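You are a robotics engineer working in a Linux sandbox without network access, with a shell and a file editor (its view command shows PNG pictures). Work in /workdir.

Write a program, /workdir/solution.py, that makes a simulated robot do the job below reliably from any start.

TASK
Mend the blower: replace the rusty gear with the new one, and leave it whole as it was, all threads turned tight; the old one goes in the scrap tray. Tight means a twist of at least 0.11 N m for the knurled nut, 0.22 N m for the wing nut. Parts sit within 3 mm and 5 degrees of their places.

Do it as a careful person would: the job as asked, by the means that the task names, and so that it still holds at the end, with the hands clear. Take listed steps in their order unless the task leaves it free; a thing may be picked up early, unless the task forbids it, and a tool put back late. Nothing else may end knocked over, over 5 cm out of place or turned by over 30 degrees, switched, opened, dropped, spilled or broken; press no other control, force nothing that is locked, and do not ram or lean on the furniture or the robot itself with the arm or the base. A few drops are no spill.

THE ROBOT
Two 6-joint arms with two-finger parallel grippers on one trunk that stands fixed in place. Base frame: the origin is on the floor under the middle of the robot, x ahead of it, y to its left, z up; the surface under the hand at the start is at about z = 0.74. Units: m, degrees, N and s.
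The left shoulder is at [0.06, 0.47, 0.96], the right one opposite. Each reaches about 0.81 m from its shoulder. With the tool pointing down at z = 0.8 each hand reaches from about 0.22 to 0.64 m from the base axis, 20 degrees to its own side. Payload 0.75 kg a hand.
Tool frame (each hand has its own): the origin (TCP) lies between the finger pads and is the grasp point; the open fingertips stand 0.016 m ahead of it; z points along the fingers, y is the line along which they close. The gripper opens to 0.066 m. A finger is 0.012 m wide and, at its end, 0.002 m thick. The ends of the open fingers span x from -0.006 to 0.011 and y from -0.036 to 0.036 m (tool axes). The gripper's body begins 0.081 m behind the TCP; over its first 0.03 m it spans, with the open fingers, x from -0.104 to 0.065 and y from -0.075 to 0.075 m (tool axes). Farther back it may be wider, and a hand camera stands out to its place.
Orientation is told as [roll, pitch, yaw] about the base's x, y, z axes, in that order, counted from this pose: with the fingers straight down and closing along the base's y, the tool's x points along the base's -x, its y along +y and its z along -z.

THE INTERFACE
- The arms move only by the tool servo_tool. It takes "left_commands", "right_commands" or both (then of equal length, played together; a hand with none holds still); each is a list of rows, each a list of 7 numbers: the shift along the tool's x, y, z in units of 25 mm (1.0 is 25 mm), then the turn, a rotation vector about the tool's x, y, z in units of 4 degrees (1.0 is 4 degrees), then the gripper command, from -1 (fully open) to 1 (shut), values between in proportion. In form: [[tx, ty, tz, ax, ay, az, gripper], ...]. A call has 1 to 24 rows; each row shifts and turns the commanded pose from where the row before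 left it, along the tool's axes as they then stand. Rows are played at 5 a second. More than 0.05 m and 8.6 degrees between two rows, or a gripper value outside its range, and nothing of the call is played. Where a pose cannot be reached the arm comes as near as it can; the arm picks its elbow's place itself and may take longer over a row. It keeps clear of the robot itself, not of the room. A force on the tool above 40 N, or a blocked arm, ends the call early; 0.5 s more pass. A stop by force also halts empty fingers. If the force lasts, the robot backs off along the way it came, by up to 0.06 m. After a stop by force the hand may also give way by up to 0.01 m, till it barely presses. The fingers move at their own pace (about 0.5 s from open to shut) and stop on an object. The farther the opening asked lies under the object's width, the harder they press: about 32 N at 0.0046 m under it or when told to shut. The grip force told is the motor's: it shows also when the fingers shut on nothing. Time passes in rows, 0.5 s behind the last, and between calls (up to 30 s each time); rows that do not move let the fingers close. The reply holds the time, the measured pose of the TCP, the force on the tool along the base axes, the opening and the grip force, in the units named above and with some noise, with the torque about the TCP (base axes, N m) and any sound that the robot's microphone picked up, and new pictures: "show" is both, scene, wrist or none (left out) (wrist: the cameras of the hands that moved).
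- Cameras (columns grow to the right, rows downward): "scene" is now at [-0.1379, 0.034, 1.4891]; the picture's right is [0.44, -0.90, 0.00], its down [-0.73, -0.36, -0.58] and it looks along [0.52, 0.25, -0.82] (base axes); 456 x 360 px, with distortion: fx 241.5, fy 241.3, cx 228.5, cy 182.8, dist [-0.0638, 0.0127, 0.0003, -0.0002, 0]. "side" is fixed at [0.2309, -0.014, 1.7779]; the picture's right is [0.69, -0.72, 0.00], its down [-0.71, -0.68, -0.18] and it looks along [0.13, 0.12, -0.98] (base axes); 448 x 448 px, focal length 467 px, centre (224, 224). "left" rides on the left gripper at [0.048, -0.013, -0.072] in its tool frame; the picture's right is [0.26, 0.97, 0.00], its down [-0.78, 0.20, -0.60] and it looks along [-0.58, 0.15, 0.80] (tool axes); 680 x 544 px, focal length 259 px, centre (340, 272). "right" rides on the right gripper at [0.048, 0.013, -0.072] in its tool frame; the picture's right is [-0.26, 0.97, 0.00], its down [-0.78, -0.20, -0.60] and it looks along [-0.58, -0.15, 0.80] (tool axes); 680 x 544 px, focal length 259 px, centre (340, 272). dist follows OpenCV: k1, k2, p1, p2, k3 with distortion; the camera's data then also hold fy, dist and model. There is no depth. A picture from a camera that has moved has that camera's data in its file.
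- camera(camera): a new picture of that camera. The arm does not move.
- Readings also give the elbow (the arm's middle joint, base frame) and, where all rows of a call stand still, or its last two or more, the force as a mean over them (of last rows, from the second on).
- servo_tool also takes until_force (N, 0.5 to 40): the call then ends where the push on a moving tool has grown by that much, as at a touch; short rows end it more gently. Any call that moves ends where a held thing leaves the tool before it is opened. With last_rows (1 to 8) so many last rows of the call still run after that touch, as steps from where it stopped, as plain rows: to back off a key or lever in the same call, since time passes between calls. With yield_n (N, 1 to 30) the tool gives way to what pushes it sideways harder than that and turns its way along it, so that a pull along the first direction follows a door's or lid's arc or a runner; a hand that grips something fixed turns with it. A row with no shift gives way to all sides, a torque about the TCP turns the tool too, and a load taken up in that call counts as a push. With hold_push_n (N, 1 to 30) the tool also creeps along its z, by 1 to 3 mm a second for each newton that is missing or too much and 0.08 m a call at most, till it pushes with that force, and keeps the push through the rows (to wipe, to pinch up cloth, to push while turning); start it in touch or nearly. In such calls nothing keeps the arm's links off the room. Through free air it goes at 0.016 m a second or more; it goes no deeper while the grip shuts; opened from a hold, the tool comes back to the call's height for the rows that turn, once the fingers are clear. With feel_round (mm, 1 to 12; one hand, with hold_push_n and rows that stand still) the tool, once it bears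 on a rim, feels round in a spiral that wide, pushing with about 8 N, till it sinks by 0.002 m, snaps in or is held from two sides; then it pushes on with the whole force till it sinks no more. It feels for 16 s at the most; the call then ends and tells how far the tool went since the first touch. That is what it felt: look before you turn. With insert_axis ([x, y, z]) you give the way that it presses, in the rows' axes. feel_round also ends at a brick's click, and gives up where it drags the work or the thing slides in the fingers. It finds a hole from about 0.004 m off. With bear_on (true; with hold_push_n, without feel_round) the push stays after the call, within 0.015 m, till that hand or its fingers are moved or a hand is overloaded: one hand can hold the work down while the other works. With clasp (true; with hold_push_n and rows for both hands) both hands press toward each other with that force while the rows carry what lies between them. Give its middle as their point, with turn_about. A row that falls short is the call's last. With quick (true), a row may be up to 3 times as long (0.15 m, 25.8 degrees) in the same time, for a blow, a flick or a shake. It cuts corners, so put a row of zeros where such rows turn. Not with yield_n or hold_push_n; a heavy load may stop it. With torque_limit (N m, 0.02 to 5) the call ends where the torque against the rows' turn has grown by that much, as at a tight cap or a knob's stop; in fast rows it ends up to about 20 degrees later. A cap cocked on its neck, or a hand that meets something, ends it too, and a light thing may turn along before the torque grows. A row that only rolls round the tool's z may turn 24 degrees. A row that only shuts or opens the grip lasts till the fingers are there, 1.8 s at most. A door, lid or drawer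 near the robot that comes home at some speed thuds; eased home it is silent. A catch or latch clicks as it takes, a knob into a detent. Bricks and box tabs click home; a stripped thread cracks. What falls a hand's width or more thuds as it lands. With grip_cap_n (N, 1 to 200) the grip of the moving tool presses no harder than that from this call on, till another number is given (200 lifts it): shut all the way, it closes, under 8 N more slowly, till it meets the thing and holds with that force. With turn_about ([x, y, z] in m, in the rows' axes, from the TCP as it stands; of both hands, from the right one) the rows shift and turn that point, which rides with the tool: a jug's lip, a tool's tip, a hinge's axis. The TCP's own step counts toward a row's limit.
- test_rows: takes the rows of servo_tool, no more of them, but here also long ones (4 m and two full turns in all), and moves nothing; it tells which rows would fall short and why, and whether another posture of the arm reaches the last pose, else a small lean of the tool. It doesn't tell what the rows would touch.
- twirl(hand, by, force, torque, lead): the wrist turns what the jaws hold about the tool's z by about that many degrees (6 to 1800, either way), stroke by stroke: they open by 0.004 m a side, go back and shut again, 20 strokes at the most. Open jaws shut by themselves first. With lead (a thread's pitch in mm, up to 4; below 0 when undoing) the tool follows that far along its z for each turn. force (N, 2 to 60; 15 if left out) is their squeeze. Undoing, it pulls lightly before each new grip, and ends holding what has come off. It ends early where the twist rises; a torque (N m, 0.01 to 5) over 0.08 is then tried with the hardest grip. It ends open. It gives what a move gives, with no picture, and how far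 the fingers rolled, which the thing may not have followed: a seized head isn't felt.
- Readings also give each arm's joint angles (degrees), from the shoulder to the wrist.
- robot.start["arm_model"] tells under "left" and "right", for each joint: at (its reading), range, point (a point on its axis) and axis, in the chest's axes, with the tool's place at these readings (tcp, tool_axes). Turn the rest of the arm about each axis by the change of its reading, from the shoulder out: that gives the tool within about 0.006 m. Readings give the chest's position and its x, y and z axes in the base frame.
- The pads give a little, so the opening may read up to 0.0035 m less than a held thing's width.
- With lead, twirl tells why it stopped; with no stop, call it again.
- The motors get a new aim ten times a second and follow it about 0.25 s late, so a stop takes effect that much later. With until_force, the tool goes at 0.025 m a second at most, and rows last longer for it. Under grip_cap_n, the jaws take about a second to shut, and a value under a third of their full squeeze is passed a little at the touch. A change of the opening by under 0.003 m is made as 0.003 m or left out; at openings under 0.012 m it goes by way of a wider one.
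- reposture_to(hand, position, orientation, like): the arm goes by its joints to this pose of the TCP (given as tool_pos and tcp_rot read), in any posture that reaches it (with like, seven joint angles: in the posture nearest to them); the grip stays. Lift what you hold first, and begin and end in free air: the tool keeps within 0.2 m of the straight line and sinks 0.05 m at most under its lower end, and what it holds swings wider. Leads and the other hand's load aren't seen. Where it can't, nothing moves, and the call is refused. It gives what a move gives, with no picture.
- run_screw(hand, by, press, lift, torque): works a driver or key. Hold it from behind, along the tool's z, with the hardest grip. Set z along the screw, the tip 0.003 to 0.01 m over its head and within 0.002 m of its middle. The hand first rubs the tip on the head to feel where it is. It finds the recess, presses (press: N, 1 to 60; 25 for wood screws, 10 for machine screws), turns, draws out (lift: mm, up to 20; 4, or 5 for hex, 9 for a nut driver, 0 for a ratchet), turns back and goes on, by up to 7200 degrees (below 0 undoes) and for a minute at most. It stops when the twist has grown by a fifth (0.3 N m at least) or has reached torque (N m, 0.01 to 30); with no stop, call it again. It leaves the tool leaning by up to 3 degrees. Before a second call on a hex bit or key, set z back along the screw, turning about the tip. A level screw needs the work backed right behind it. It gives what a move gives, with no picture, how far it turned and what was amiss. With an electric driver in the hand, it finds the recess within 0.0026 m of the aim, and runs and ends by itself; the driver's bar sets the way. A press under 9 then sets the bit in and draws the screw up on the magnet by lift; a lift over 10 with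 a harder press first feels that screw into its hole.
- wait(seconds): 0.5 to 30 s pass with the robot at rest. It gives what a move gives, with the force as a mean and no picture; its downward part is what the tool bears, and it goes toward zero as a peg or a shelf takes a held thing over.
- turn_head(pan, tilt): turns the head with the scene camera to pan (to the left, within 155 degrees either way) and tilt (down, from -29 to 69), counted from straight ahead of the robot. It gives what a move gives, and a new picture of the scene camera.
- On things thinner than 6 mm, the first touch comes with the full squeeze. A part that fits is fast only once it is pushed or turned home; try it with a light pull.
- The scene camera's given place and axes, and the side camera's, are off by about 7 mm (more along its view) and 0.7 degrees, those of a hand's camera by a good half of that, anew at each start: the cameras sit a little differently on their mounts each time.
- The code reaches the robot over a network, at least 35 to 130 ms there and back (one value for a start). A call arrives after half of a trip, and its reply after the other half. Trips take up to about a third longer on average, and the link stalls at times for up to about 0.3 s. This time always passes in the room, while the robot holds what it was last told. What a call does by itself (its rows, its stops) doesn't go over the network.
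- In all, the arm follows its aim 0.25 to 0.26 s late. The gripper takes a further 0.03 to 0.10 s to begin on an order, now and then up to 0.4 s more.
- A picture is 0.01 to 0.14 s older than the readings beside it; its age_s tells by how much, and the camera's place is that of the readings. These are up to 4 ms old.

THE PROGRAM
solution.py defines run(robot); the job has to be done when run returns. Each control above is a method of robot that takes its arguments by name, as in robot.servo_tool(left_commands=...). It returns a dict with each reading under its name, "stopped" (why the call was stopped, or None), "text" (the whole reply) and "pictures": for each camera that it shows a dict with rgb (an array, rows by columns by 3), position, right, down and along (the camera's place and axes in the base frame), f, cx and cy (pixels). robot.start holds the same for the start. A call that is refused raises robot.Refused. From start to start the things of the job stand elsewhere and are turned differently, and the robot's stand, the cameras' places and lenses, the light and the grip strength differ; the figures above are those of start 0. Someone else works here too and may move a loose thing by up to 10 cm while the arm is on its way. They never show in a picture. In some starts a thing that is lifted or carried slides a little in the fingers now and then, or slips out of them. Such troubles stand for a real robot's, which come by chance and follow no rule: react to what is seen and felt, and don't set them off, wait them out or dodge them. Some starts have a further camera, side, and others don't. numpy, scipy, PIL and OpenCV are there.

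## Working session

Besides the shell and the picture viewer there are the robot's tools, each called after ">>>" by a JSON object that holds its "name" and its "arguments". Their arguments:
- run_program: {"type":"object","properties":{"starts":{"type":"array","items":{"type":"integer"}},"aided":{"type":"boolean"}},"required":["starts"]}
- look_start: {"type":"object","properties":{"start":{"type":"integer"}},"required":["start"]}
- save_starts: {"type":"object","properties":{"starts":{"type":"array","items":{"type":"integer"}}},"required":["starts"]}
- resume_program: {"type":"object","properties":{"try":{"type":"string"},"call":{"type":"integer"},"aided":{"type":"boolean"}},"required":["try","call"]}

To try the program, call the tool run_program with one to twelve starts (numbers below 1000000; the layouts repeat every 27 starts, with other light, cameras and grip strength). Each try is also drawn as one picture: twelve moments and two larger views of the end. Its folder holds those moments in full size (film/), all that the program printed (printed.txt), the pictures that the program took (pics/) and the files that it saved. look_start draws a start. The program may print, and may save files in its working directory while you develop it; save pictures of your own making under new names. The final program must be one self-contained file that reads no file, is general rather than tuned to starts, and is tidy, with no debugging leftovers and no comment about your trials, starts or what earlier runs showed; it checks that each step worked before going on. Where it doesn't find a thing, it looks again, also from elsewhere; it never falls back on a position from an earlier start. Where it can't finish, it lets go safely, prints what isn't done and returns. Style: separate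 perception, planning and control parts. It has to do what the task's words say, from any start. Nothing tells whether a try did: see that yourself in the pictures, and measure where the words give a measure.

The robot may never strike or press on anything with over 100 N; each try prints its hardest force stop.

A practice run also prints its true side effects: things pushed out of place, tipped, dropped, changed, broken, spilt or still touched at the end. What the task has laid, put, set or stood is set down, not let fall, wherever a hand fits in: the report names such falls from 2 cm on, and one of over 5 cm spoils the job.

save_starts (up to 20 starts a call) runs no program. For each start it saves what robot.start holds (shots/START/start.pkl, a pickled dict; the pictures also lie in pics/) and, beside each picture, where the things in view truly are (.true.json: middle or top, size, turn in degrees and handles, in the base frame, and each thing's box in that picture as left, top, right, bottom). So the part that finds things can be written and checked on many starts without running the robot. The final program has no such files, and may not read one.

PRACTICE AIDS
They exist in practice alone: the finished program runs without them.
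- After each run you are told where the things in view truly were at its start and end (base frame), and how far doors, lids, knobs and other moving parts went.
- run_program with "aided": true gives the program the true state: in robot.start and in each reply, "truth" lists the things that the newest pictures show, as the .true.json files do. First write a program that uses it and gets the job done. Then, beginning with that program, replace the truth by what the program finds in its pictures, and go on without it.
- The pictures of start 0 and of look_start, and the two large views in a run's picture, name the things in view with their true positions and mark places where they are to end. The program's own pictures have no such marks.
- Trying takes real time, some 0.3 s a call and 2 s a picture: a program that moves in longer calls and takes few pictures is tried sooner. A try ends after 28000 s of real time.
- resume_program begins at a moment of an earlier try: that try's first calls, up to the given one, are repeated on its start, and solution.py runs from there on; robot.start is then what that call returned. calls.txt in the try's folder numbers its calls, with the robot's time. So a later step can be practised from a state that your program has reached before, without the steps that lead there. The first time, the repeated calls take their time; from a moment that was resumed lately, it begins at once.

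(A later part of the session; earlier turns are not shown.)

```bash
cd /workdir && ls . src tools dev runs && cat src/00_head.py src/10_shape.py src/15_parts.py
```

```text
.:
dev
out
pics
runs
shots
solution.py
src
start0
tools

dev:
base.py
e1.py
e2.py
e3.py
e4.py
e5.py
e6.py
e7.py
geo.py
kin.py

runs:
003_start5
004_start4
005_start2
005_start4
006_start4
007_start1
007_start2
007_start3
008_start1
008_start2
009_start4
010_start4

src:
00_head.py
10_shape.py
15_parts.py
20_percept.py
30_kin.py
50_control.py

tools:
draw.py
ex.py
fing.py
geofit.py
ld.py
mk.sh
mont.py
ortho.py
sfm.py
summ.py
zoom.py
"""Mend the forge blower: strip it down, swap the rusty gear for the new one and build it up again.

Lengths are in millimetres and angles in degrees; a pose is a 4 x 4 matrix.
The parts of this file: geometry, shapes, perception, planning, control, and the job itself.
"""
import math
from collections import namedtuple

import cv2
import numpy as np
from scipy.ndimage import distance_transform_edt
from scipy.spatial import ConvexHull
from scipy.spatial.transform import Rotation


# ======================================================================================
# Geometry
# ======================================================================================

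UP = np.array([0.0, 0.0, 1.0])
TOOL_DOWN = np.diag([-1.0, 1.0, -1.0])


def pose(position=(0, 0, 0), rotation=None):
    out = np.eye(4)
    out[:3, 3] = position
    if rotation is not None:
        out[:3, :3] = rotation
    return out


def turn(vector):
    return Rotation.from_rotvec(np.asarray(vector, float), degrees=True).as_matrix()


def turn_vector(rotation):
    return Rotation.from_matrix(rotation[:3, :3]).as_rotvec(degrees=True)


def upright(x, y, z, yaw=0.0):
    return pose((x, y, z), turn((0, 0, yaw)))


def inverse(frame):
    return pose(-frame[:3, :3].T @ frame[:3, 3], frame[:3, :3].T)


def apply(frame, points):
    return np.asarray(points, float) @ frame[:3, :3].T + frame[:3, 3]


def nudged(frame, step):
    """The frame shifted by step[:3] and turned about its own origin by step[3:], in its parent's axes."""
    return pose(frame[:3, 3] + step[:3], turn(step[3:]) @ frame[:3, :3])


def difference(frame, reference):
    """The step that nudges the reference into the frame."""
    return np.r_[frame[:3, 3] - reference[:3, 3], turn_vector(frame[:3, :3] @ reference[:3, :3].T)]


def yaw_of(frame):
    return math.degrees(math.atan2(frame[1, 0] - frame[0, 1], frame[0, 0] + frame[1, 1]))


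def tilt_of(frame):
    return math.degrees(math.acos(np.clip(frame[2, 2], -1, 1)))


def wrap(angle, period=360.0):
    return (angle + period / 2) % period - period / 2


def unit(vectors):
    vectors = np.asarray(vectors, float)
    return vectors / np.maximum(np.linalg.norm(vectors, axis=-1, keepdims=True), 1e-12)


def norm(vector):
    return float(np.linalg.norm(vector))


def ring(radius, count, centre=(0, 0), start=0.0):
    angles = np.radians(start + np.arange(count) * 360.0 / count)
    return np.c_[np.cos(angles), np.sin(angles)] * radius + centre


def rectangle(x0, x1, y0, y1):
    return np.array([[x0, y0], [x1, y0], [x1, y1], [x0, y1]], float)


def at_height(outline, z):
    return np.c_[outline, np.full(len(outline), float(z))]


# ======================================================================================
# Shapes
# ======================================================================================

# How each material looks beside the wooden table top: the shift of its hue, as log(red / green) and
# log(blue / green), how far that may stray, and its least and greatest relative brightness.
TABLE_HUE = (0.15, -0.29)
MATERIALS = {
    'table': (0.0, 0.0, 0.08, 0.3, 1.6), 'green': (-0.39, 0.13, 0.12, 0.15, 1.4),
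    'label': (0.03, -0.34, 0.13, 0.4, 1.8), 'bolt': (-0.10, 0.21, 0.13, 0.15, 2.0),
    'steel': (-0.14, 0.26, 0.10, 0.15, 2.5), 'iron': (-0.15, 0.29, 0.10, 0.05, 1.0),
    'brass': (0.05, -0.46, 0.17, 0.2, 2.0), 'rust': (0.13, 0.08, 0.12, 0.15, 1.2),
    'handle': (0.27, -0.2, 0.15, 0.2, 1.8), 'red': (0.75, 0.3, 0.25, 0.2, 1.6),
    'paper': (-0.11, 0.18, 0.07, 1.3, 4.0), 'finger': (-0.15, 0.26, 0.12, 0.01, 0.45),
    'hole': (0.0, 0.0, 9.0, 0.01, 9.0), 'unknown': (0.0, 0.0, 9.0, 0.01, 9.0),
}
MATERIAL = {name: index for index, name in enumerate(MATERIALS)}
LOOKS = np.array(list(MATERIALS.values()))


class Shape:
    """A rigid body: convex solids, which hide things, and the edges that show in a picture."""

    def __init__(self):
        self.solids, self.cones = [], []
        self.corners, self.points, self.steps = np.zeros((3, 0, 3))

    def solid(self, corners, material):
        corners = np.asarray(corners, float)
        planes = np.unique(ConvexHull(corners).equations.round(6), axis=0)
        centre = corners.mean(axis=0)
        radius = np.linalg.norm(corners - centre, axis=1).max()
        self.solids.append((planes, MATERIAL[material], centre, radius))
        if material != 'unknown':
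            self.corners = np.vstack([self.corners, corners])

    def line(self, start, end, spacing=1.2):
        start, end = np.asarray(start, float), np.asarray(end, float)
        count = max(1, int(norm(end - start) / spacing + 0.37))
        step = (end - start) / count
        self.points = np.vstack([self.points, start + np.outer(np.arange(count) + 0.5, step)])
        self.steps = np.vstack([self.steps, np.tile(step, (count, 1))])

    def loop(self, corners, spacing=1.2):
        for start, end in zip(corners, np.roll(corners, -1, axis=0)):
            self.line(start, end, spacing)

    def circle(self, radius, z, centre=(0, 0)):
        count = 180 if radius > 40 else 72 if radius > 7 else 24
        self.points = np.vstack([self.points, at_height(ring(radius, count, centre), z)])
        self.steps = np.vstack([self.steps, at_height(ring(radius * 2 * math.pi / count, count, start=90), 0)])

    def prism(self, outline, z0, z1, material, edges=True, spacing=1.2):
        low, high = at_height(outline, z0), at_height(outline, z1)
        self.solid(np.vstack([low, high]), material)
        if edges:
            self.loop(high, spacing)
        if edges and z1 - z0 > 1:
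            self.loop(low, spacing)
            for start, end in zip(low, high):
                self.line(start, end, spacing)

    def lathe(self, profile, material, centre=(0, 0), edges=True):
        """A body of revolution about a vertical axis; the profile lists (radius, z) from the bottom up."""
        for (r0, z0), (r1, z1) in zip(profile, profile[1:]):
            if z1 > z0:
                sides = 48 if r0 > 40 else 24 if r0 > 7 else 12
                self.solid(np.vstack([at_height(ring(r0, sides, centre), z0),
                                      at_height(ring(r1, sides, centre), z1)]), material)
                if edges:
                    self.cones.append((*centre, r0, z0, r1, z1))
        for radius, z in profile if edges else ():
            self.circle(radius, z, centre)

    def hole(self, radius, z, centre=(0, 0)):
        self.prism(ring(radius, 16, centre), z - 0.1, z + 0.05, 'hole', edges=False)
        self.circle(radius, z, centre)

    def edges(self, eye):
        """Points on the edges and the steps along them, with the outlines of the cones as seen from the eye."""
        points, steps = [self.points], [self.steps]
        for x, y, r0, z0, r1, z1 in self.cones:
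            radius = r0 + (r1 - r0) * (eye[2] - z0) / (z1 - z0)
            spread = math.acos(np.clip(radius / max(math.hypot(eye[0] - x, eye[1] - y), 1e-6), -1, 1))
            count = max(1, int((z1 - z0) / 1.2 + 0.37))
            for side in (-spread, spread):
                angle = math.atan2(eye[1] - y, eye[0] - x) + side
                out = np.array([math.cos(angle), math.sin(angle)])
                step = np.r_[out * (r1 - r0), z1 - z0] / count
                points.append(np.r_[out * r0 + (x, y), z0] + np.outer(np.arange(count) + 0.5, step))
                steps.append(np.tile(step * (0.05 < spread < math.pi - 0.05), (count, 1)))
        return np.vstack(points), np.vstack(steps)


def cast(bodies, eye, directions):
    """Follows rays into (shape, pose) bodies; gives the distance, material and normal of each first hit."""
    distance = np.full(len(directions), np.inf)
    material = np.full(len(directions), MATERIAL['table'])
    normal = np.tile(UP, (len(directions), 1))
    for shape, frame in bodies:
        origin, rays = apply(inverse(frame), eye), directions @ frame[:3, :3]
        for planes, kind, centre, radius in shape.solids:
            offset = centre - origin
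            near = np.flatnonzero(offset @ offset - (rays @ offset) ** 2 < radius ** 2)
            if not len(near):
                continue
            slope = rays[near] @ planes[:, :3].T
            crossing = -(planes[:, :3] @ origin + planes[:, 3]) / np.where(np.abs(slope) < 1e-9, 1e-9, slope)
            entries = np.where(slope <= -1e-9, crossing, -np.inf)
            enter, leave = entries.max(axis=1), np.where(slope > -1e-9, crossing, np.inf).min(axis=1)
            hit = (enter < leave) & (enter > 0) & (enter < distance[near])
            distance[near[hit]], material[near[hit]] = enter[hit], kind
            normal[near[hit]] = planes[entries[hit].argmax(axis=1), :3] @ frame[:3, :3].T
    return distance, material, normal


TABLE_TOP = 740.0
POST_X, GEAR_X, FAN_X, STUD_XS = -40.0, 0.5, 39.5, (-86.0, 70.0)


def finger_outline(opening, length=1.0):
    """The tapering ends of both fingers in the tool's frame; length is the share of the taper to model."""
    shape = Shape()
    for side in (-1, 1):
        mirror, apart = np.array([1, side, 1]), np.array([0, opening / 2, 0])
        tip = (at_height(rectangle(-2.0, 7.9, 0.0, 1.9), FINGERTIP) + apart) * mirror
        root = (np.array([[-19.7, 4.8, -35], [18.4, 5.9, -35], [18.4, 23.4, -35], [-19.7, 23.4, -35]]) + apart) * mirror
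        root = tip + (root - tip) * length
        rest = [(x, y, z) for x, z in ((24, -38), (24, -64), (-30, -64), (-21, -38)) for y in (5, 28)]
        shape.solid(np.vstack([tip, root]), 'finger')
        shape.solid(np.vstack([root, (rest + apart) * mirror]), 'unknown')
        shape.loop(tip, 1.0)
        for start, end in zip(tip[::2], root[::2]):
            shape.line(start, start + 0.8 * (end - start), 1.0)
    return shape


def finger_screen(side):
    """What one finger hides, with a small margin, from its inner face outward."""
    shape, mirror = Shape(), np.array([1, side, 1])
    waist = [(-21, 4.3, -35), (19, 5.2, -35), (19.5, 24.5, -35), (-21, 24.5, -35)]
    root = [(x, y, z) for x, z in ((24, -45), (24, -56), (19.5, -62), (19.5, -80), (-30, -60), (-30, -80))
            for y in (5.5, 27)]
    shape.solid(np.vstack([at_height(rectangle(-2.4, 8.3, -0.2, 2.2), FINGERTIP + 0.3), waist]) * mirror, 'unknown')
    shape.solid(np.vstack([waist, root]) * mirror, 'unknown')
    return shape


def housing_shape():
    shape = Shape()
    shape.lathe([(97, 0), (101, 4), (101, 22), (106, 22), (106, 28), (101, 28), (101, 46), (97, 50)], 'green')
    for centre in ring(88, 8, start=22):
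        shape.prism(ring(4.6, 6, centre, 30), 50, 53, 'bolt')
    shape.prism(rectangle(-35, 35, -72, -48), 50, 50.3, 'label')
    shape.solid([(x, 60 + y, 26 + z) for x in (40, 146) for y, z in ring(25, 12)], 'green')
    for x in STUD_XS:
        shape.lathe([(8, 50), (8, 86)], 'iron', (x, 0))
        shape.lathe([(3.2, 86), (3.2, 102)], 'steel', (x, 0), False)
    shape.lathe([(5, 50), (5, 140)], 'steel', (POST_X, 0), False)
    for x in (GEAR_X, FAN_X):
        shape.lathe([(3, 50), (3, 93)], 'steel', (x, 0), False)
    shape.lathe([(14, 52), (14, 62)], 'unknown', (FAN_X, 0), False)
    return shape


def gear_shape(material):
    shape = Shape()
    shape.lathe([(25, 0), (25, 8), (13, 8), (13, 18), (7, 18), (7, 33)], material)
    return shape


def wheel_shape():
    shape = Shape()
    shape.lathe([(28, 0), (28, 8), (12, 8), (12, 56)], 'iron')
    shape.prism(rectangle(-8, 8, -8, 8), 56, 68, 'iron')
    return shape


def bridge_shape():
    shape = Shape()
    shape.prism(rectangle(-92, 92, -19, 19), 0, 8, 'green')
    for x in (GEAR_X, FAN_X):
        shape.hole(4.6, 8, (x + 8, 0))
    return shape


def wing_nut_shape():
    shape = Shape()
    shape.lathe([(9.4, 0), (7.8, 11.2)], 'steel')
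    shape.hole(4.3, 11.2)
    for side in (-1, 1):
        shape.solid([(side * x, y, z) for x, z in ((8, 1), (8, 12), (14, 24), (22, 24), (22, 14)) for y in (-1.8, 1.8)], 'steel')
    return shape


def crank_shape():
    shape = Shape()
    shape.prism(rectangle(-16, 16, -16, 16), 0, 13, 'iron')
    shape.prism(rectangle(16, 88, -9, 9), 0, 12, 'iron')
    shape.lathe([(11, 12), (12, 58)], 'handle', (78, 0))
    return shape


def knurled_nut_shape():
    shape = Shape()
    shape.lathe([(10.5, 0), (10.5, 4), (15, 4), (15, 14), (13, 17)], 'brass')
    return shape


FINGERTIP, FULL_OPENING = 16.0, 66.0
FINGER_SCREENS = {side: finger_screen(side) for side in (-1, 1)}
HOUSING = housing_shape()
```

```bash
cd /workdir && cat src/20_percept.py src/30_kin.py
```

```text
# ======================================================================================
# Perception
# ======================================================================================

def tones_of(colours):
    """The two hue figures and the log brightness of colours."""
    logs = np.log(np.asarray(colours, np.float32) + 6.0)
    brightness = np.log(np.mean(colours, axis=-1) + 1.0)
    return np.stack([logs[..., 0] - logs[..., 1], logs[..., 2] - logs[..., 1], brightness], axis=-1)


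def table_tones(rgb):
    """How the table top looks in this picture; all other colours are judged against it."""
    tones = tones_of(cv2.blur(rgb, (5, 5))[::5, ::5]).reshape(-1, 3)
    tones, middle = tones[tones[:, 2] > math.log(35)], np.r_[TABLE_HUE, math.log(100)]
    for radius in (0.14, 0.11, 0.08, 0.06, 0.05):
        near = np.linalg.norm(tones[:, :2] - middle[:2], axis=1) < radius
        if near.sum() > 60:
            middle = np.median(tones[near], axis=0)
    return middle


class Picture:
    """A picture with its lens; points are given in the camera's frame (right, down, along)."""

    def __init__(self, data):
        self.rgb = np.asarray(data['rgb'])[..., :3].astype(np.float32)
        self.focal = np.array([data['f'], data.get('fy', data['f'])], float)
        self.centre = np.array([data['cx'], data['cy']], float) - 0.5
        self.radial = np.asarray(data.get('dist', np.zeros(5)), float)[:2]
        axes = Rotation.from_matrix(np.array([data['right'], data['down'], data['along']], float).T)
        self.told = pose(np.asarray(data['position'], float) * 1000, axes.as_matrix())
        self.table, self.maps = table_tones(self.rgb), {}

    def project(self, points):
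        flat = points[..., :2] / np.maximum(points[..., 2:], 1e-3)
        if self.radial.any():
            square = np.minimum((flat ** 2).sum(axis=-1, keepdims=True), 2.5)
            flat = flat * (1 + self.radial[0] * square + self.radial[1] * square ** 2)
        return flat * self.focal + self.centre

    def rays(self, pixels):
        seen = flat = (np.asarray(pixels, float) - self.centre) / self.focal
        for _ in range(6 if self.radial.any() else 0):
            square = (flat ** 2).sum(axis=-1, keepdims=True)
            flat = seen / (1 + self.radial[0] * square + self.radial[1] * square ** 2)
        return unit(np.concatenate([flat, np.ones_like(flat[..., :1])], axis=-1))

    def inside(self, pixels, margin=0):
        height, width = self.rgb.shape[:2]
        return ((pixels >= margin) & (pixels <= np.array([width, height]) - 1 - margin)).all(axis=-1)

    def sample(self, pixels, image=None):
        """Values of the image at a two-dimensional array of pixels."""
        pixels = pixels.astype(np.float32)
        return cv2.remap(self.rgb if image is None else image, pixels[..., 0], pixels[..., 1],
                         cv2.INTER_LINEAR, borderMode=cv2.BORDER_REPLICATE)

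    def likeness(self, colours, material):
        """From 0 to 1: how well colours suit a material."""
        look, tones = LOOKS[material], tones_of(colours) - self.table
        stray = ((tones[..., :2] - look[..., :2]) ** 2).sum(axis=-1) / look[..., 2] ** 2
        excess = tones[..., 2] - np.clip(tones[..., 2], np.log(look[..., 3]), np.log(look[..., 4]))
        return np.exp(-0.5 * (stray + (excess / 0.2) ** 2))

    def shows(self, material, points, beyond=0.0):
        """The likeness to a material at the places where points appear; beyond, outside the picture."""
        if material not in self.maps:
            self.maps[material] = self.likeness(cv2.GaussianBlur(self.rgb, (0, 0), 0.8), material)
        pixels = self.project(points)
        inside = self.inside(pixels) & (points[..., 2] > 5)
        column, row = np.moveaxis((pixels * inside[..., None]).round().astype(int), -1, 0)
        return np.where(inside, self.maps[material][row, column], beyond)


EDGE_VARIANCE = 6.0
Edges = namedtuple('Edges', 'index points pixels normals weights sides')
Fit = namedtuple('Fit', 'pose information support length')


def visible_edges(picture, shape, frame, others):
    """The edges of a shape that should show clearly, with the materials to both sides of each."""
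    eye = np.zeros(3)
    points, steps = shape.edges(inverse(frame)[:3, 3])
    ahead = apply(frame, points)
    pixels = picture.project(ahead)
    along = picture.project(apply(frame, points + steps / 2)) - picture.project(apply(frame, points - steps / 2))
    length = np.linalg.norm(along, axis=1)
    index = np.flatnonzero((ahead[:, 2] > 10) & picture.inside(pixels, 4) & (length > 0.15))
    bodies = [(shape, frame)] + list(others)
    distance = cast(bodies, eye, unit(ahead[index]))[0]
    index = index[distance > np.linalg.norm(ahead[index], axis=1) - 0.6]
    normals = unit(along[index])[:, ::-1] * (1, -1)
    across = pixels[index, None] + normals[:, None] * np.array([-3.0, -1.0, 1.0, 3.0])[:, None]
    _, material, facing = cast(bodies, eye, picture.rays(across.reshape(-1, 2)))
    material, facing = material.reshape(-1, 4), facing.reshape(-1, 4, 3)
    change = np.where(material[:, 1:] != material[:, :-1], 1.0,
                      0.4 * ((facing[:, 1:] * facing[:, :-1]).sum(axis=2) < 0.8))
    weights = change[:, 1] * (1 - 0.7 * change[:, 0]) * (1 - 0.7 * change[:, 2]) * np.minimum(length[index], 4)
    weights[(material == MATERIAL['unknown']).any(axis=1)] = 0
    keep = weights > 0
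    index = index[keep]
    return Edges(index, points[index], pixels[index], normals[keep], weights[keep], material[keep, 1:3])


def find_edges(picture, edges, pixels, span):
    """Searches across each edge for the colour step that suits it; gives its offset and a confidence."""
    reach = int(2 * span) + 6
    offsets = np.arange(-reach, reach + 1) * 0.5
    line = pixels[:, None] + edges.normals[:, None] * offsets[:, None]
    aside = (edges.normals[:, ::-1] * (0.8, -0.8))[:, None]
    profile = (picture.sample(line - aside) + picture.sample(line) + picture.sample(line + aside)) / 3
    slope = cv2.filter2D(profile, -1, np.array([[-0.5, -1, -0.9, 0, 0.9, 1, 0.5]], np.float32) / 4.4)
    strength = np.linalg.norm(slope, axis=2)
    middle, before, after = strength[:, 5:-5], strength[:, 4:-6], strength[:, 6:-4]
    low, high = profile[:, 1:-9], profile[:, 9:-1]
    suits = (picture.likeness(low, edges.sides[:, :1]) + 0.1) * (picture.likeness(high, edges.sides[:, 1:]) + 0.1)
    contrast = middle / (4 + 0.06 * (low + high).mean(axis=2))
    score = ((middle >= before) & (middle > after)) * suits * contrast ** 2 / (0.3 + contrast ** 2)
    best = (score * np.sqrt(contrast) * np.exp(-0.7 * (offsets[5:-5] / span) ** 2)).argmax(axis=1)
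    pick = np.arange(len(best)), best
    bend = np.minimum(before[pick] + after[pick] - 2 * middle[pick], -1e-6)
    fine = np.clip(0.5 * (before[pick] - after[pick]) / bend, -0.5, 0.5)
    return offsets[5:-5][best] + 0.5 * fine, np.minimum(score[pick], 1.0)


def edge_slopes(picture, edges, frame):
    """How far each edge moves across itself in the picture for each component of a nudge."""
    ahead = apply(frame, edges.points)
    flat = edges.normals * picture.focal
    shift = np.c_[flat, -(flat * ahead[:, :2]).sum(axis=1) / ahead[:, 2]] / ahead[:, 2:]
    return np.c_[shift, np.radians(np.cross(ahead - frame[:3, 3], shift))]


def fit_shape(picture, shape, frame, prior, others=(), riders=(), spans=(6, 4, 2.5, 2), centre=None):
    """Moves a shape (its pose in the camera's frame) until its edges lie on those of the picture.

    prior is the 6 x 6 information on a nudge away from centre. others hide it, as do riders, which move with it.
    """
    centre = frame if centre is None else centre
    information, support, length, edges, seen_at = np.zeros((6, 6)), 0.0, 0.0, None, None
    for span in spans:
        if edges is None or np.abs(picture.project(apply(frame, edges.points)) - edges.pixels).max() > 1.5:
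            edges = visible_edges(picture, shape, frame, list(others) + [(s, frame @ f) for s, f in riders])
        if len(edges.index) < 8:
            return Fit(frame, np.zeros((6, 6)), 0.0, 0.0)
        seen_at = picture.project(apply(frame, edges.points))
        offsets, confidence = find_edges(picture, edges, seen_at, span)
        for scale in np.array([0.6, 0.4, 0.3, 0.22, 0.22]) * span:
            miss = offsets - ((picture.project(apply(frame, edges.points)) - seen_at) * edges.normals).sum(axis=1)
            weights = edges.weights * confidence / (1 + (miss / scale) ** 2) ** 2 / EDGE_VARIANCE
            slopes = edge_slopes(picture, edges, frame)
            information = slopes.T @ (slopes * weights[:, None])
            pull = slopes.T @ (weights * miss) - prior @ difference(frame, centre)
            frame = nudged(frame, np.linalg.solve(information + prior * (1 + scale ** 2), pull))
        length = float((edges.weights * (confidence > 0.15) * (np.abs(miss) < 0.9)).sum())
        support = length / edges.weights.sum()
    return Fit(frame, information, support, length)


def spread(shift, angle, axes=np.eye(3)):
    """The information of independent errors along and about the given axes."""
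    sigma = np.r_[np.broadcast_to(shift, 3), np.broadcast_to(angle, 3)]
    both = np.kron(np.eye(2), axes[:3, :3])
    return both @ np.diag(sigma ** -2.0) @ both.T


def stencil(picture, bodies, others, cells=40):
    """Points on the bodies and just round them, each with a material and a weight for or against it."""
    corners = np.vstack([apply(frame, shape.corners) for shape, frame in bodies])
    pixels = picture.project(corners[corners[:, 2] > 5]) if (corners[:, 2] > 5).any() else np.zeros((1, 2))
    low, high = np.clip(pixels.min(axis=0), -400, 1000), np.clip(pixels.max(axis=0), -400, 1000)
    step = max(math.sqrt(np.prod(high - low)) / cells, 0.7)
    grid = np.stack(np.meshgrid(*[np.arange(a - 3 * step, b + 3 * step, step) for a, b in zip(low, high)]), axis=-1)
    rays = picture.rays(grid.reshape(-1, 2))
    distance, material, _ = cast(bodies, np.zeros(3), rays)
    own = np.isfinite(distance)
    if not own.any():
        return np.zeros((0, 3)), np.zeros(0, int), np.zeros(0)
    gap, nearest = distance_transform_edt(~own.reshape(grid.shape[:2]), return_indices=True)
    nearest = np.ravel_multi_index(nearest, grid.shape[:2]).ravel()
    distance, material = distance[nearest], material[nearest]
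    cover, covering, _ = cast(others, np.zeros(3), rays)
    keep = (gap.ravel() < 3.1) & (cover > distance) & (LOOKS[material, 2] < 1) & (own | (covering != material))
    weights = np.zeros(len(rays))
    for kind in np.unique(material[keep & own]):
        group = keep & own & (material == kind)
        weights[group] = group.sum() ** -0.5
    weights /= max(weights.sum(), 1e-9)
    weights[keep & ~own] = -0.8 / max((keep & ~own).sum(), 1)
    return rays[keep] * distance[keep, None], material[keep], weights[keep]


def best_match(picture, bodies, others, frames, shifts, cells=40):
    """Tries the bodies (placed in each frame) at all shifts; gives the best score, up to 1, and its frame."""
    def scores(points, material, weights, offsets):
        return sum(picture.shows(kind, points[material == kind] + offsets[:, None], 0.15) @ weights[material == kind]
                   for kind in np.unique(material))

    best = (-1.0, frames[0])
    for frame in frames:
        sample = stencil(picture, [(shape, frame @ place) for shape, place in bodies], others, cells)
        if len(sample[0]) < 20:
            continue
        tried = shifts
        if len(shifts) > 300:
            some = np.arange(0, len(sample[0]), 7)
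            tried = shifts[np.argsort(-scores(*(column[some] for column in sample), shifts))[:150]]
        values = scores(*sample, tried)
        if values.max() > best[0]:
            best = (float(values.max()), pose(frame[:3, 3] + tried[values.argmax()], frame[:3, :3]))
    return best


def lattice(reach, step):
    """Points at regular steps within the given reach along each axis."""
    axes = [np.arange(-(extent // step), extent // step + 1) * step for extent in reach]
    return np.stack(np.meshgrid(*axes), axis=-1).reshape(-1, len(reach))


class Chain:
    """An arm's six joints as the robot's model tells them."""

    JOINTS = [0, 1, 3, 4, 5, 6]

    def __init__(self, start, side):
        model, chest = start['arm_model'][side], np.asarray(start['chest position'], float)
        self.zero = np.array(model['at'], float)[self.JOINTS]
        self.limits = np.array(model['range'], float)[self.JOINTS]
        self.points = (np.array(model['point'], float)[self.JOINTS] + chest) * 1000
        self.axes = unit(np.array(model['axis'], float)[self.JOINTS])
        self.crosses = np.array([np.cross(np.eye(3), axis) for axis in self.axes])
        self.tool = pose((np.asarray(model['tcp']) + chest) * 1000,
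                         Rotation.from_matrix(np.array(model['tool_axes']).T).as_matrix())
        self.shoulder, self.roll_sign = self.points[1], np.sign(self.axes[5] @ self.tool[:3, 2])
        self.wrist = apply(inverse(self.tool), self.points[4])
        self.span = norm(self.points[2] - self.shoulder) + norm(self.points[4] - self.points[2])

    def motion(self, joints):
        """The tool's pose, and the nudge that a degree of each joint gives it."""
        frame, axes, points = np.eye(4), [], []
        for axis, point, cross, angle in zip(self.axes, self.points, self.crosses, np.radians(joints - self.zero)):
            axes.append(frame[:3, :3] @ axis)
            points.append(apply(frame, point))
            rotation = np.eye(3) + math.sin(angle) * cross + (1 - math.cos(angle)) * cross @ cross
            frame = frame @ pose(point - rotation @ point, rotation)
        frame = frame @ self.tool
        return frame, np.vstack([np.radians(np.cross(axes, frame[:3, 3] - points)).T, np.transpose(axes)])

    def forward(self, joints):
        return self.motion(joints)[0]

    def solve(self, target, seed):
        joints = np.array(seed, float)
        for _ in range(40):
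            frame, slopes = self.motion(joints)
            step = np.linalg.solve(slopes.T @ slopes + 1e-4 * np.eye(6), slopes.T @ difference(target, frame))
            joints += step * min(1.0, 15 / max(np.abs(step).max(), 1e-9))
            if np.abs(step).max() < 1e-3:
                break
        return joints

    def slack(self, tool):
        """How much farther the wrist could go from the shoulder."""
        return self.span - norm(apply(tool, self.wrist) - self.shoulder)


class Calibration:
    """Learns from sightings of the housing where an arm's tool and camera truly are (a Kalman filter)."""

    OFFSET, SAG, LOCAL, MOUNT, HOUSING = slice(0, 6), slice(6, 8), slice(8, 14), slice(14, 20), slice(20, 26)
    LOCAL_SPREAD = np.array([0.1, 0.12, 0.15, 0.25, 0.25, 0.25])

    def __init__(self, chain, mount, housing):
        self.chain, self.told_mount, self.first_housing = chain, mount, housing
        self.state, self.last_joints = np.zeros(26), None
        self.covariance = np.diag(np.r_[1.5, 1.5, 1.5, 4, 3, 3, 0.7, 0.7, self.LOCAL_SPREAD,
                                        4, 4, 4, 0.4, 0.4, 0.4, 30, 30, 1, 0.02, 0.02, 8] ** 2)

    @property
    def mount(self):
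        return nudged(self.told_mount, self.state[self.MOUNT])

    @property
    def housing(self):
        return nudged(self.first_housing, self.state[self.HOUSING])

    def offsets(self, joints, state=None):
        state = self.state if state is None else state
        upper, fore = math.sin(math.radians(joints[1] + 11)), math.cos(math.radians(joints[1] + joints[2] - 90))
        offsets = state[self.OFFSET] + state[self.LOCAL]
        offsets[1:3] += state[self.SAG] * (0.6 * upper + 0.5 * fore - 0.7, fore - 1.0)
        return offsets

    def tool(self, joints, state=None):
        return self.chain.forward(joints + self.offsets(joints, state))

    def joints_for(self, tool, seed):
        true_joints = self.chain.solve(tool, seed + self.offsets(seed))
        return true_joints - self.offsets(true_joints - self.offsets(seed))

    def housing_in_camera(self, joints, state):
        camera = self.tool(joints, state) @ nudged(self.told_mount, state[self.MOUNT])
        return inverse(camera) @ nudged(self.first_housing, state[self.HOUSING])

    def slopes(self, predict, state):
        here = predict(state)
        return here, np.array([difference(predict(state + step), here) for step in np.eye(26) * 0.01]).T * 100

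    def expect_housing(self, joints):
        """Where the housing should appear from these joint readings, and the covariance of that."""
        if self.last_joints is not None:
            kept = np.ones(26)
            kept[self.LOCAL] = math.exp(-norm((joints - self.last_joints) / (25, 25, 40, 30, 30, 120)) - 0.03)
            self.state *= kept
            self.covariance *= np.outer(kept, kept)
            self.covariance[self.LOCAL, self.LOCAL] += np.diag(self.LOCAL_SPREAD ** 2 * (1 - kept[self.LOCAL] ** 2))
        self.last_joints = joints
        expected, slopes = self.slopes(lambda state: self.housing_in_camera(joints, state), self.state)
        return expected, slopes @ self.covariance @ slopes.T

    def update(self, predict, fit):
        state, prior = self.state, np.linalg.inv(self.covariance)
        for _ in range(3):
            expected, slopes = self.slopes(predict, state)
            information = prior + slopes.T @ fit.information @ slopes
            pull = slopes.T @ fit.information @ difference(fit.pose, expected) - prior @ (state - self.state)
            state = state + np.linalg.solve(information, pull)
        self.state, self.covariance = state, np.linalg.inv(information)

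    def saw_housing(self, joints, fit):
        self.update(lambda state: self.housing_in_camera(joints, state), fit)

    def saw_fingers(self, fit):
        self.update(lambda state: inverse(nudged(self.told_mount, state[self.MOUNT])), fit)

    def doubt_housing(self, shift, angle):
        self.covariance[self.HOUSING, self.HOUSING] += np.diag([shift, shift, 0, 0, 0, angle]) ** 2
```

```bash
cd /workdir && cat src/50_control.py dev/e7.py tools/mk.sh tools/ld.py tools/draw.py tools/geofit.py tools/zoom.py tools/mont.py
```

```text
# ======================================================================================
# Control
# ======================================================================================

class Trouble(Exception):
    """A step did not work."""


class Arm:
    """One arm. Poses given to it are true poses of the tool; it makes up for offsets and joint friction."""

    def __init__(self, robot, side):
        self.robot, self.side, self.chain = robot, side, Chain(robot.start, side)
        self.calibration, self.gap = None, FULL_OPENING
        self.lag_trim = {1: np.zeros(6), -1: np.zeros(6)}
        self.read(robot.start)
        self.aim = self.joints

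    def read(self, reply):
        def reading(name):
            return np.asarray(reply[f'{self.side}_{name}'], float)

        rotation = Rotation.from_euler('xyz', reading('tcp_rot'), degrees=True).as_matrix() @ TOOL_DOWN
        self.told = pose(reading('tool_pos') * 1000, rotation)
        self.joints = self.chain.solve(self.told, reading('joint angles')[Chain.JOINTS])
        self.force, self.torque = reading('wrist_force'), reading('wrist_torque')
        self.opening, self.squeeze = 1000 * float(reading('opening')), float(reading('finger_force'))
        self.reply = reply

    @property
    def tool(self):
        return self.calibration.tool(self.joints)

    def joints_for(self, tool):
        seed = self.joints.copy()
        seed[5] += self.chain.roll_sign * yaw_of(inverse(self.tool) @ tool)
        joints = self.calibration.joints_for(tool, seed)
        joints[5] = wrap(joints[5])
        return joints

    def lags(self, joints, direction):
        """How far the aim of each joint has to lead it for it to turn in this direction (1 or -1)."""
        reach = norm((apply(self.chain.forward(joints), self.chain.wrist) - self.chain.shoulder)[:2]) / 1000
        usual = {1: (0.15, 0.35 - 1.15 * reach, -0.05, 0.2, 0.35, 0.15),
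                 -1: (-0.19, -0.45 - 4.2 * reach, -0.85, -0.15, -0.2, -0.2)}[direction]
        return usual + self.lag_trim[direction]

    def rest_at(self, position, yaw=0.0):
        """Goes to a pose in free air by a call that also makes the commanded pose known."""
        self.read(self.robot.reposture_to(hand=self.side, position=list(np.asarray(position) / 1000),
                                          orientation=[0.0, 0.0, yaw]))
        self.aim = self.chain.solve(pose(position, turn((0, 0, yaw)) @ TOOL_DOWN), self.joints)

    def play(self, aims, **options):
        """Plays one row for each aim (six joint angles). False if the robot stopped short."""
        for first in range(0, len(aims), 24):
            rows, last = [], self.chain.forward(self.aim)
            for aim in aims[first:first + 24]:
                following = self.chain.forward(aim)
                step, last = inverse(last) @ following, following
                rows.append([*(step[:3, 3] / 25), *(turn_vector(step) / 4), 1 - 2 * self.gap / FULL_OPENING])
            self.read(self.robot.servo_tool(**{f'{self.side}_commands': np.array(rows).tolist()}, **options))
            if self.reply['stopped'] or 'out of reach' in self.reply['text']:
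                self.aim = self.joints
                return False
            self.aim = aims[first:first + 24][-1]
        return True

    def ramp(self, aim, shift=30.0, angle=7.5, least=1):
        """Aims that lead from the present one to this, with the tool on a straight line."""
        start, end = self.chain.forward(self.aim), self.chain.forward(aim)
        change = aim - self.aim
        swing = math.hypot(abs(change[5] - change[0]), norm(turn_vector(start.T[:3, :3] @ end[:3, :3])[:2]))
        count = max(least, math.ceil(max(norm(end[:3, 3] - start[:3, 3]) / shift, swing / angle)))
        aims = []
        for share in np.arange(1, count) / count:
            guess = self.aim + share * change
            position = start[:3, 3] + share * (end[:3, 3] - start[:3, 3])
            aims.append(self.chain.solve(pose(position, self.chain.forward(guess)[:3, :3]), guess))
        return aims + [aim]

    def step(self, target, shift=4.0):
        """One move toward the target, with each joint's aim leading it by its friction."""
        start, slopes = self.joints, self.chain.motion(self.joints)[1][:3]
        wanted = self.joints_for(target) - start
        idle = np.abs(wanted) < (0, 0, 0, 0.4, 0.3, 0.3)
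        wanted[:3] += np.linalg.solve(slopes[:, :3].T @ slopes[:, :3] + 0.5 * np.eye(3),
                                      slopes[:, :3].T @ slopes[:, idle] @ wanted[idle])
        idle |= np.abs(wanted) * np.linalg.norm(slopes, axis=0) < (0.12, 0.4, 0.15, 0, 0, 0)
        wanted[idle] = 0
        high, low = self.lags(start + wanted, 1), self.lags(start + wanted, -1)
        margin = np.minimum((high - low) / 2, 0.15)
        lead = np.where(idle, np.clip(self.aim - start, low + margin, high - margin), np.where(wanted > 0, high, low))
        count = math.ceil(norm(slopes @ wanted) / shift + 1e-6)
        aims = [start + lead + wanted * share / count for share in range(1, count + 1)]
        if not self.play(self.ramp(aims[0]) + aims[1:]):
            return False
        miss = np.clip(start + wanted - self.joints, -0.5, 0.5)
        for direction in (1, -1):
            self.lag_trim[direction] += 0.5 * miss * (wanted * direction > 0)
        return True

    def miss(self, target):
        return difference(target, self.tool)

    def settle(self, target, across=0.35, along=1.0, tries=10):
        for count in range(tries):
            miss = self.miss(target)
            if norm(miss[:2]) < across and abs(miss[2]) < along and norm(miss[3:]) < 0.8:
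                break
            self.step(target)
        return count

    def travel(self, target, shift=30.0):
        goal = self.joints_for(target)
        lead = np.where(goal > self.joints, self.lags(goal, 1), self.lags(goal, -1))
        lead = np.where(np.abs(goal - self.joints) > 2, lead, (self.lags(goal, 1) + self.lags(goal, -1)) / 2)
        if not self.play(self.ramp(goal + lead, shift)):
            raise Trouble(f'the {self.side} arm was stopped on its way')

    def grip(self, gap):
        self.gap = float(np.clip(gap, 0, FULL_OPENING))
        self.play([self.aim] * 2)

import pickle
def run(robot):
    np.set_printoptions(precision=2,suppress=True,linewidth=200)
    rng=np.random.default_rng(0); D=[]
    for side,sg in(('right',-1),('left',1)):
        A=Arm(robot,side); A.calibration=Calibration(A.chain,np.eye(4),np.eye(4)); A.rest_at((350,450*sg,1050))
        for rad in (340,450,530,585):
            az=np.radians(25*sg); T=pose((60+rad*np.cos(az),470*sg+rad*np.sin(az),880),turn((0,0,rng.uniform(-60,60)))@TOOL_DOWN)
            A.travel(T); n=[A.settle(T)]; e=[A.miss(T)[:3]]
            for k in range(3):
                T=nudged(T,np.r_[rng.normal(0,1,2),0,0,0,0]); n.append(A.settle(T)); e.append(A.miss(T)[:3])
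            E=[]
            for dz in [-4]*8+[4]*8:
                T=nudged(T,np.r_[0,0,dz,0,0,0]); A.step(T); E.append(A.miss(T))
            E=np.array(E); lat=np.linalg.norm(E[:,:2],axis=1)
            print(side[0],rad,n,np.linalg.norm(np.array(e)[:,:2],axis=1),'\n  lat',lat.round(1),'\n  z  ',E[:,2].round(1),'rot',np.abs(E[:,3:]).max().round(1))
        print(A.lag_trim)
        A.travel(pose((350,450*sg,1050),TOOL_DOWN))
#!/bin/bash
cd /workdir; cat src/*.py "$@" > solution.py; python -c "import ast;ast.parse(open('solution.py').read())"; wc -l solution.py
import sys,glob,pickle,numpy as np
sys.path[:0]=['/workdir/dev','/workdir/tools']
def load_src(*files):
    ns={}
    for f in files: exec(compile(open(f).read(),f,'exec'),ns)
    return ns
import numpy as np,cv2
def overlay(ns,pic,items,box=None,sc=3,gamma=0.7,span=2.5):
    H,W=pic.rgb.shape[:2]
    es=[ns['visible_edges'](pic,s,f,o) for s,f,o in items]
    if box is None:
        P=np.vstack([e.pixels for e in es]+[np.zeros((0,2))]); 
        if not len(P): P=np.array([[0,0],[W,H]])
        l,t=np.maximum(P.min(0)-12,0).astype(int); r,b=np.minimum(P.max(0)+12,[W,H]).astype(int)
    else: l,t,r,b=box
    if sc>20: sc=sc/max(r-l,b-t)
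    im=cv2.resize(pic.rgb[t:b,l:r],None,fx=sc,fy=sc,interpolation=cv2.INTER_CUBIC)
    im=(255*(np.clip(im,0,255)/255.)**gamma).astype(np.uint8)
    for e in es:
        if len(e.index)==0: continue
        off,cf=ns['find_edges'](pic,e,e.pixels,span)
        for p,o,c in zip(e.pixels,off,cf):
            col=(0,0,255) if c<0.15 else (0,255,0) if abs(o)<0.9 else (255,0,0)
            cv2.circle(im,tuple((((p-[l,t]+.5)*sc-.5)*8).astype(int).tolist()),7,col,-1,cv2.LINE_AA,3)
    return im
import numpy as np
def geofit(ns,build,G,free,views,spans=(4,3,2,2,1.5,1.5),sig=3.0,verbose=True,bias=False):
    """views: dict(pic,pose,others,prior(optional 6x6),centre(optional))"""
    ap=ns['apply'];G=dict(G);G0=dict(G);n=len(free)
    for span in spans:
        S=build(G);D=[]
        for k in free:
            g=dict(G);g[k]+=1e-3;D.append(build(g))
        A=np.eye(n+1)/sig**2;b=np.r_[[(G0[k]-G[k])/sig**2 for k in free],0];back=[];allm=[]
        if not bias: A[n,n]=1e9
        for v in views:
            pic,fr=v['pic'],v['pose']
            e=ns['visible_edges'](pic,S,fr,v['others'])
            if len(e.index)<10: continue
            off,cf=ns['find_edges'](pic,e,e.pixels,span); sc=0.35*span
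            w=e.weights*cf/(1+(off/sc)**2)**2/6.0
            Jp=ns['edge_slopes'](pic,e,fr); eye=ns['inverse'](fr)[:3,3]; Jg=np.zeros((len(off),n+1))
            n0=len(S.edges(eye)[0])
            for j,d in enumerate(D):
                P=d.edges(eye)[0]
                if len(P)==n0: Jg[:,j]=((pic.project(ap(fr,P[e.index]))-e.pixels)*e.normals).sum(1)/1e-3
            c=pic.sample(e.pixels[:,None]+e.normals[:,None]*(off[:,None]+np.array([-2,2]))[...,None]).mean(2)
            Jg[:,n]=(c[:,1]-c[:,0])/(c.sum(1)+1)
            pr=v.get('prior',ns['spread'](10,3)); e0=ns['difference'](v['centre'],fr) if 'centre' in v else np.zeros(6)
            Hpp=Jp.T@(Jp*w[:,None])+pr;Hpg=Jp.T@(Jg*w[:,None]);bp=Jp.T@(w*off)+pr@e0
            K=np.linalg.solve(Hpp,np.c_[Hpg,bp])
            A+=Jg.T@(Jg*w[:,None])-Hpg.T@K[:,:-1];b+=Jg.T@(w*off)-Hpg.T@K[:,-1];back.append((v,K))
            v['support']=(e.weights*(cf>0.15)*(abs(off)<0.9)).sum()/e.weights.sum(); allm.append(abs(off)[cf>0.15])
        d=np.linalg.solve(A,b)
        for k,x in zip(free,d): G[k]+=x
        for v,K in back: v['pose']=ns['nudged'](v['pose'],(K[:,-1]-K[:,:-1]@d))
        if verbose: print('span',span,'median',np.median(np.concatenate(allm)).round(3),'support',np.mean([v['support'] for v,_ in back]).round(3),'bias',d[-1].round(3))
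    sd=np.sqrt(np.diag(np.linalg.inv(A)))
    print(', '.join('%s=%.2f(%.2f)'%(k,G[k],s) for k,s in zip(free,sd)))
    return G
import sys,numpy as np,cv2
from PIL import Image
def zoom(rgb,box,sc,gamma=1.0,step=20):
    l,t,r,b=box
    im=cv2.resize(rgb[t:b,l:r],None,fx=sc,fy=sc,interpolation=cv2.INTER_CUBIC)
    im=(255*(im/255.)**gamma).astype(np.uint8)
    if step:
        for x in range(-(-l//step)*step,r,step):
            c=int((x-l+.5)*sc); cv2.line(im,(c,0),(c,6),(255,255,0),1); cv2.putText(im,str(x),(c+2,16),0,0.35,(255,255,0),1)
            for y in range(-(-t//step)*step,b,step): cv2.circle(im,(c,int((y-t+.5)*sc)),1,(0,255,255),-1)
        for y in range(-(-t//step)*step,b,step):
            c=int((y-t+.5)*sc); cv2.line(im,(0,c),(6,c),(255,255,0),1); cv2.putText(im,str(y),(8,c+4),0,0.35,(255,255,0),1)
    return im
def sheet(ims,cols,path):
    H=max(i.shape[0] for i in ims);W=max(i.shape[1] for i in ims)
    M=np.zeros((H*(-(-len(ims)//cols)),W*cols,3),np.uint8)
    for k,i in enumerate(ims): M[k//cols*H:k//cols*H+i.shape[0],k%cols*W:k%cols*W+i.shape[1]]=i
    Image.fromarray(M).save(path)
def load(p): return np.array(Image.open(p).convert('RGB'))
import sys
from PIL import Image, ImageDraw
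# usage: mont.py out cols scale [crop=l,t,r,b] files...
out=sys.argv[1]; cols=int(sys.argv[2]); sc=float(sys.argv[3]); a=sys.argv[4:]
crop=None
if a[0].startswith('crop='): crop=tuple(int(x) for x in a[0][5:].split(',')); a=a[1:]
ims=[]
for f in a:
    im=Image.open(f).convert('RGB')
    if crop: im=im.crop(crop)
    im=im.resize((int(im.width*sc),int(im.height*sc)),Image.LANCZOS)
    ImageDraw.Draw(im).text((3,3),f.split('/')[-1],fill=(255,255,0))
    ims.append(im)
W=max(i.width for i in ims);H=max(i.height for i in ims)
M=Image.new('RGB',(W*cols,H*((len(ims)+cols-1)//cols)))
for i,im in enumerate(ims): M.paste(im,((i%cols)*W,(i//cols)*H))
M.save(out)
```

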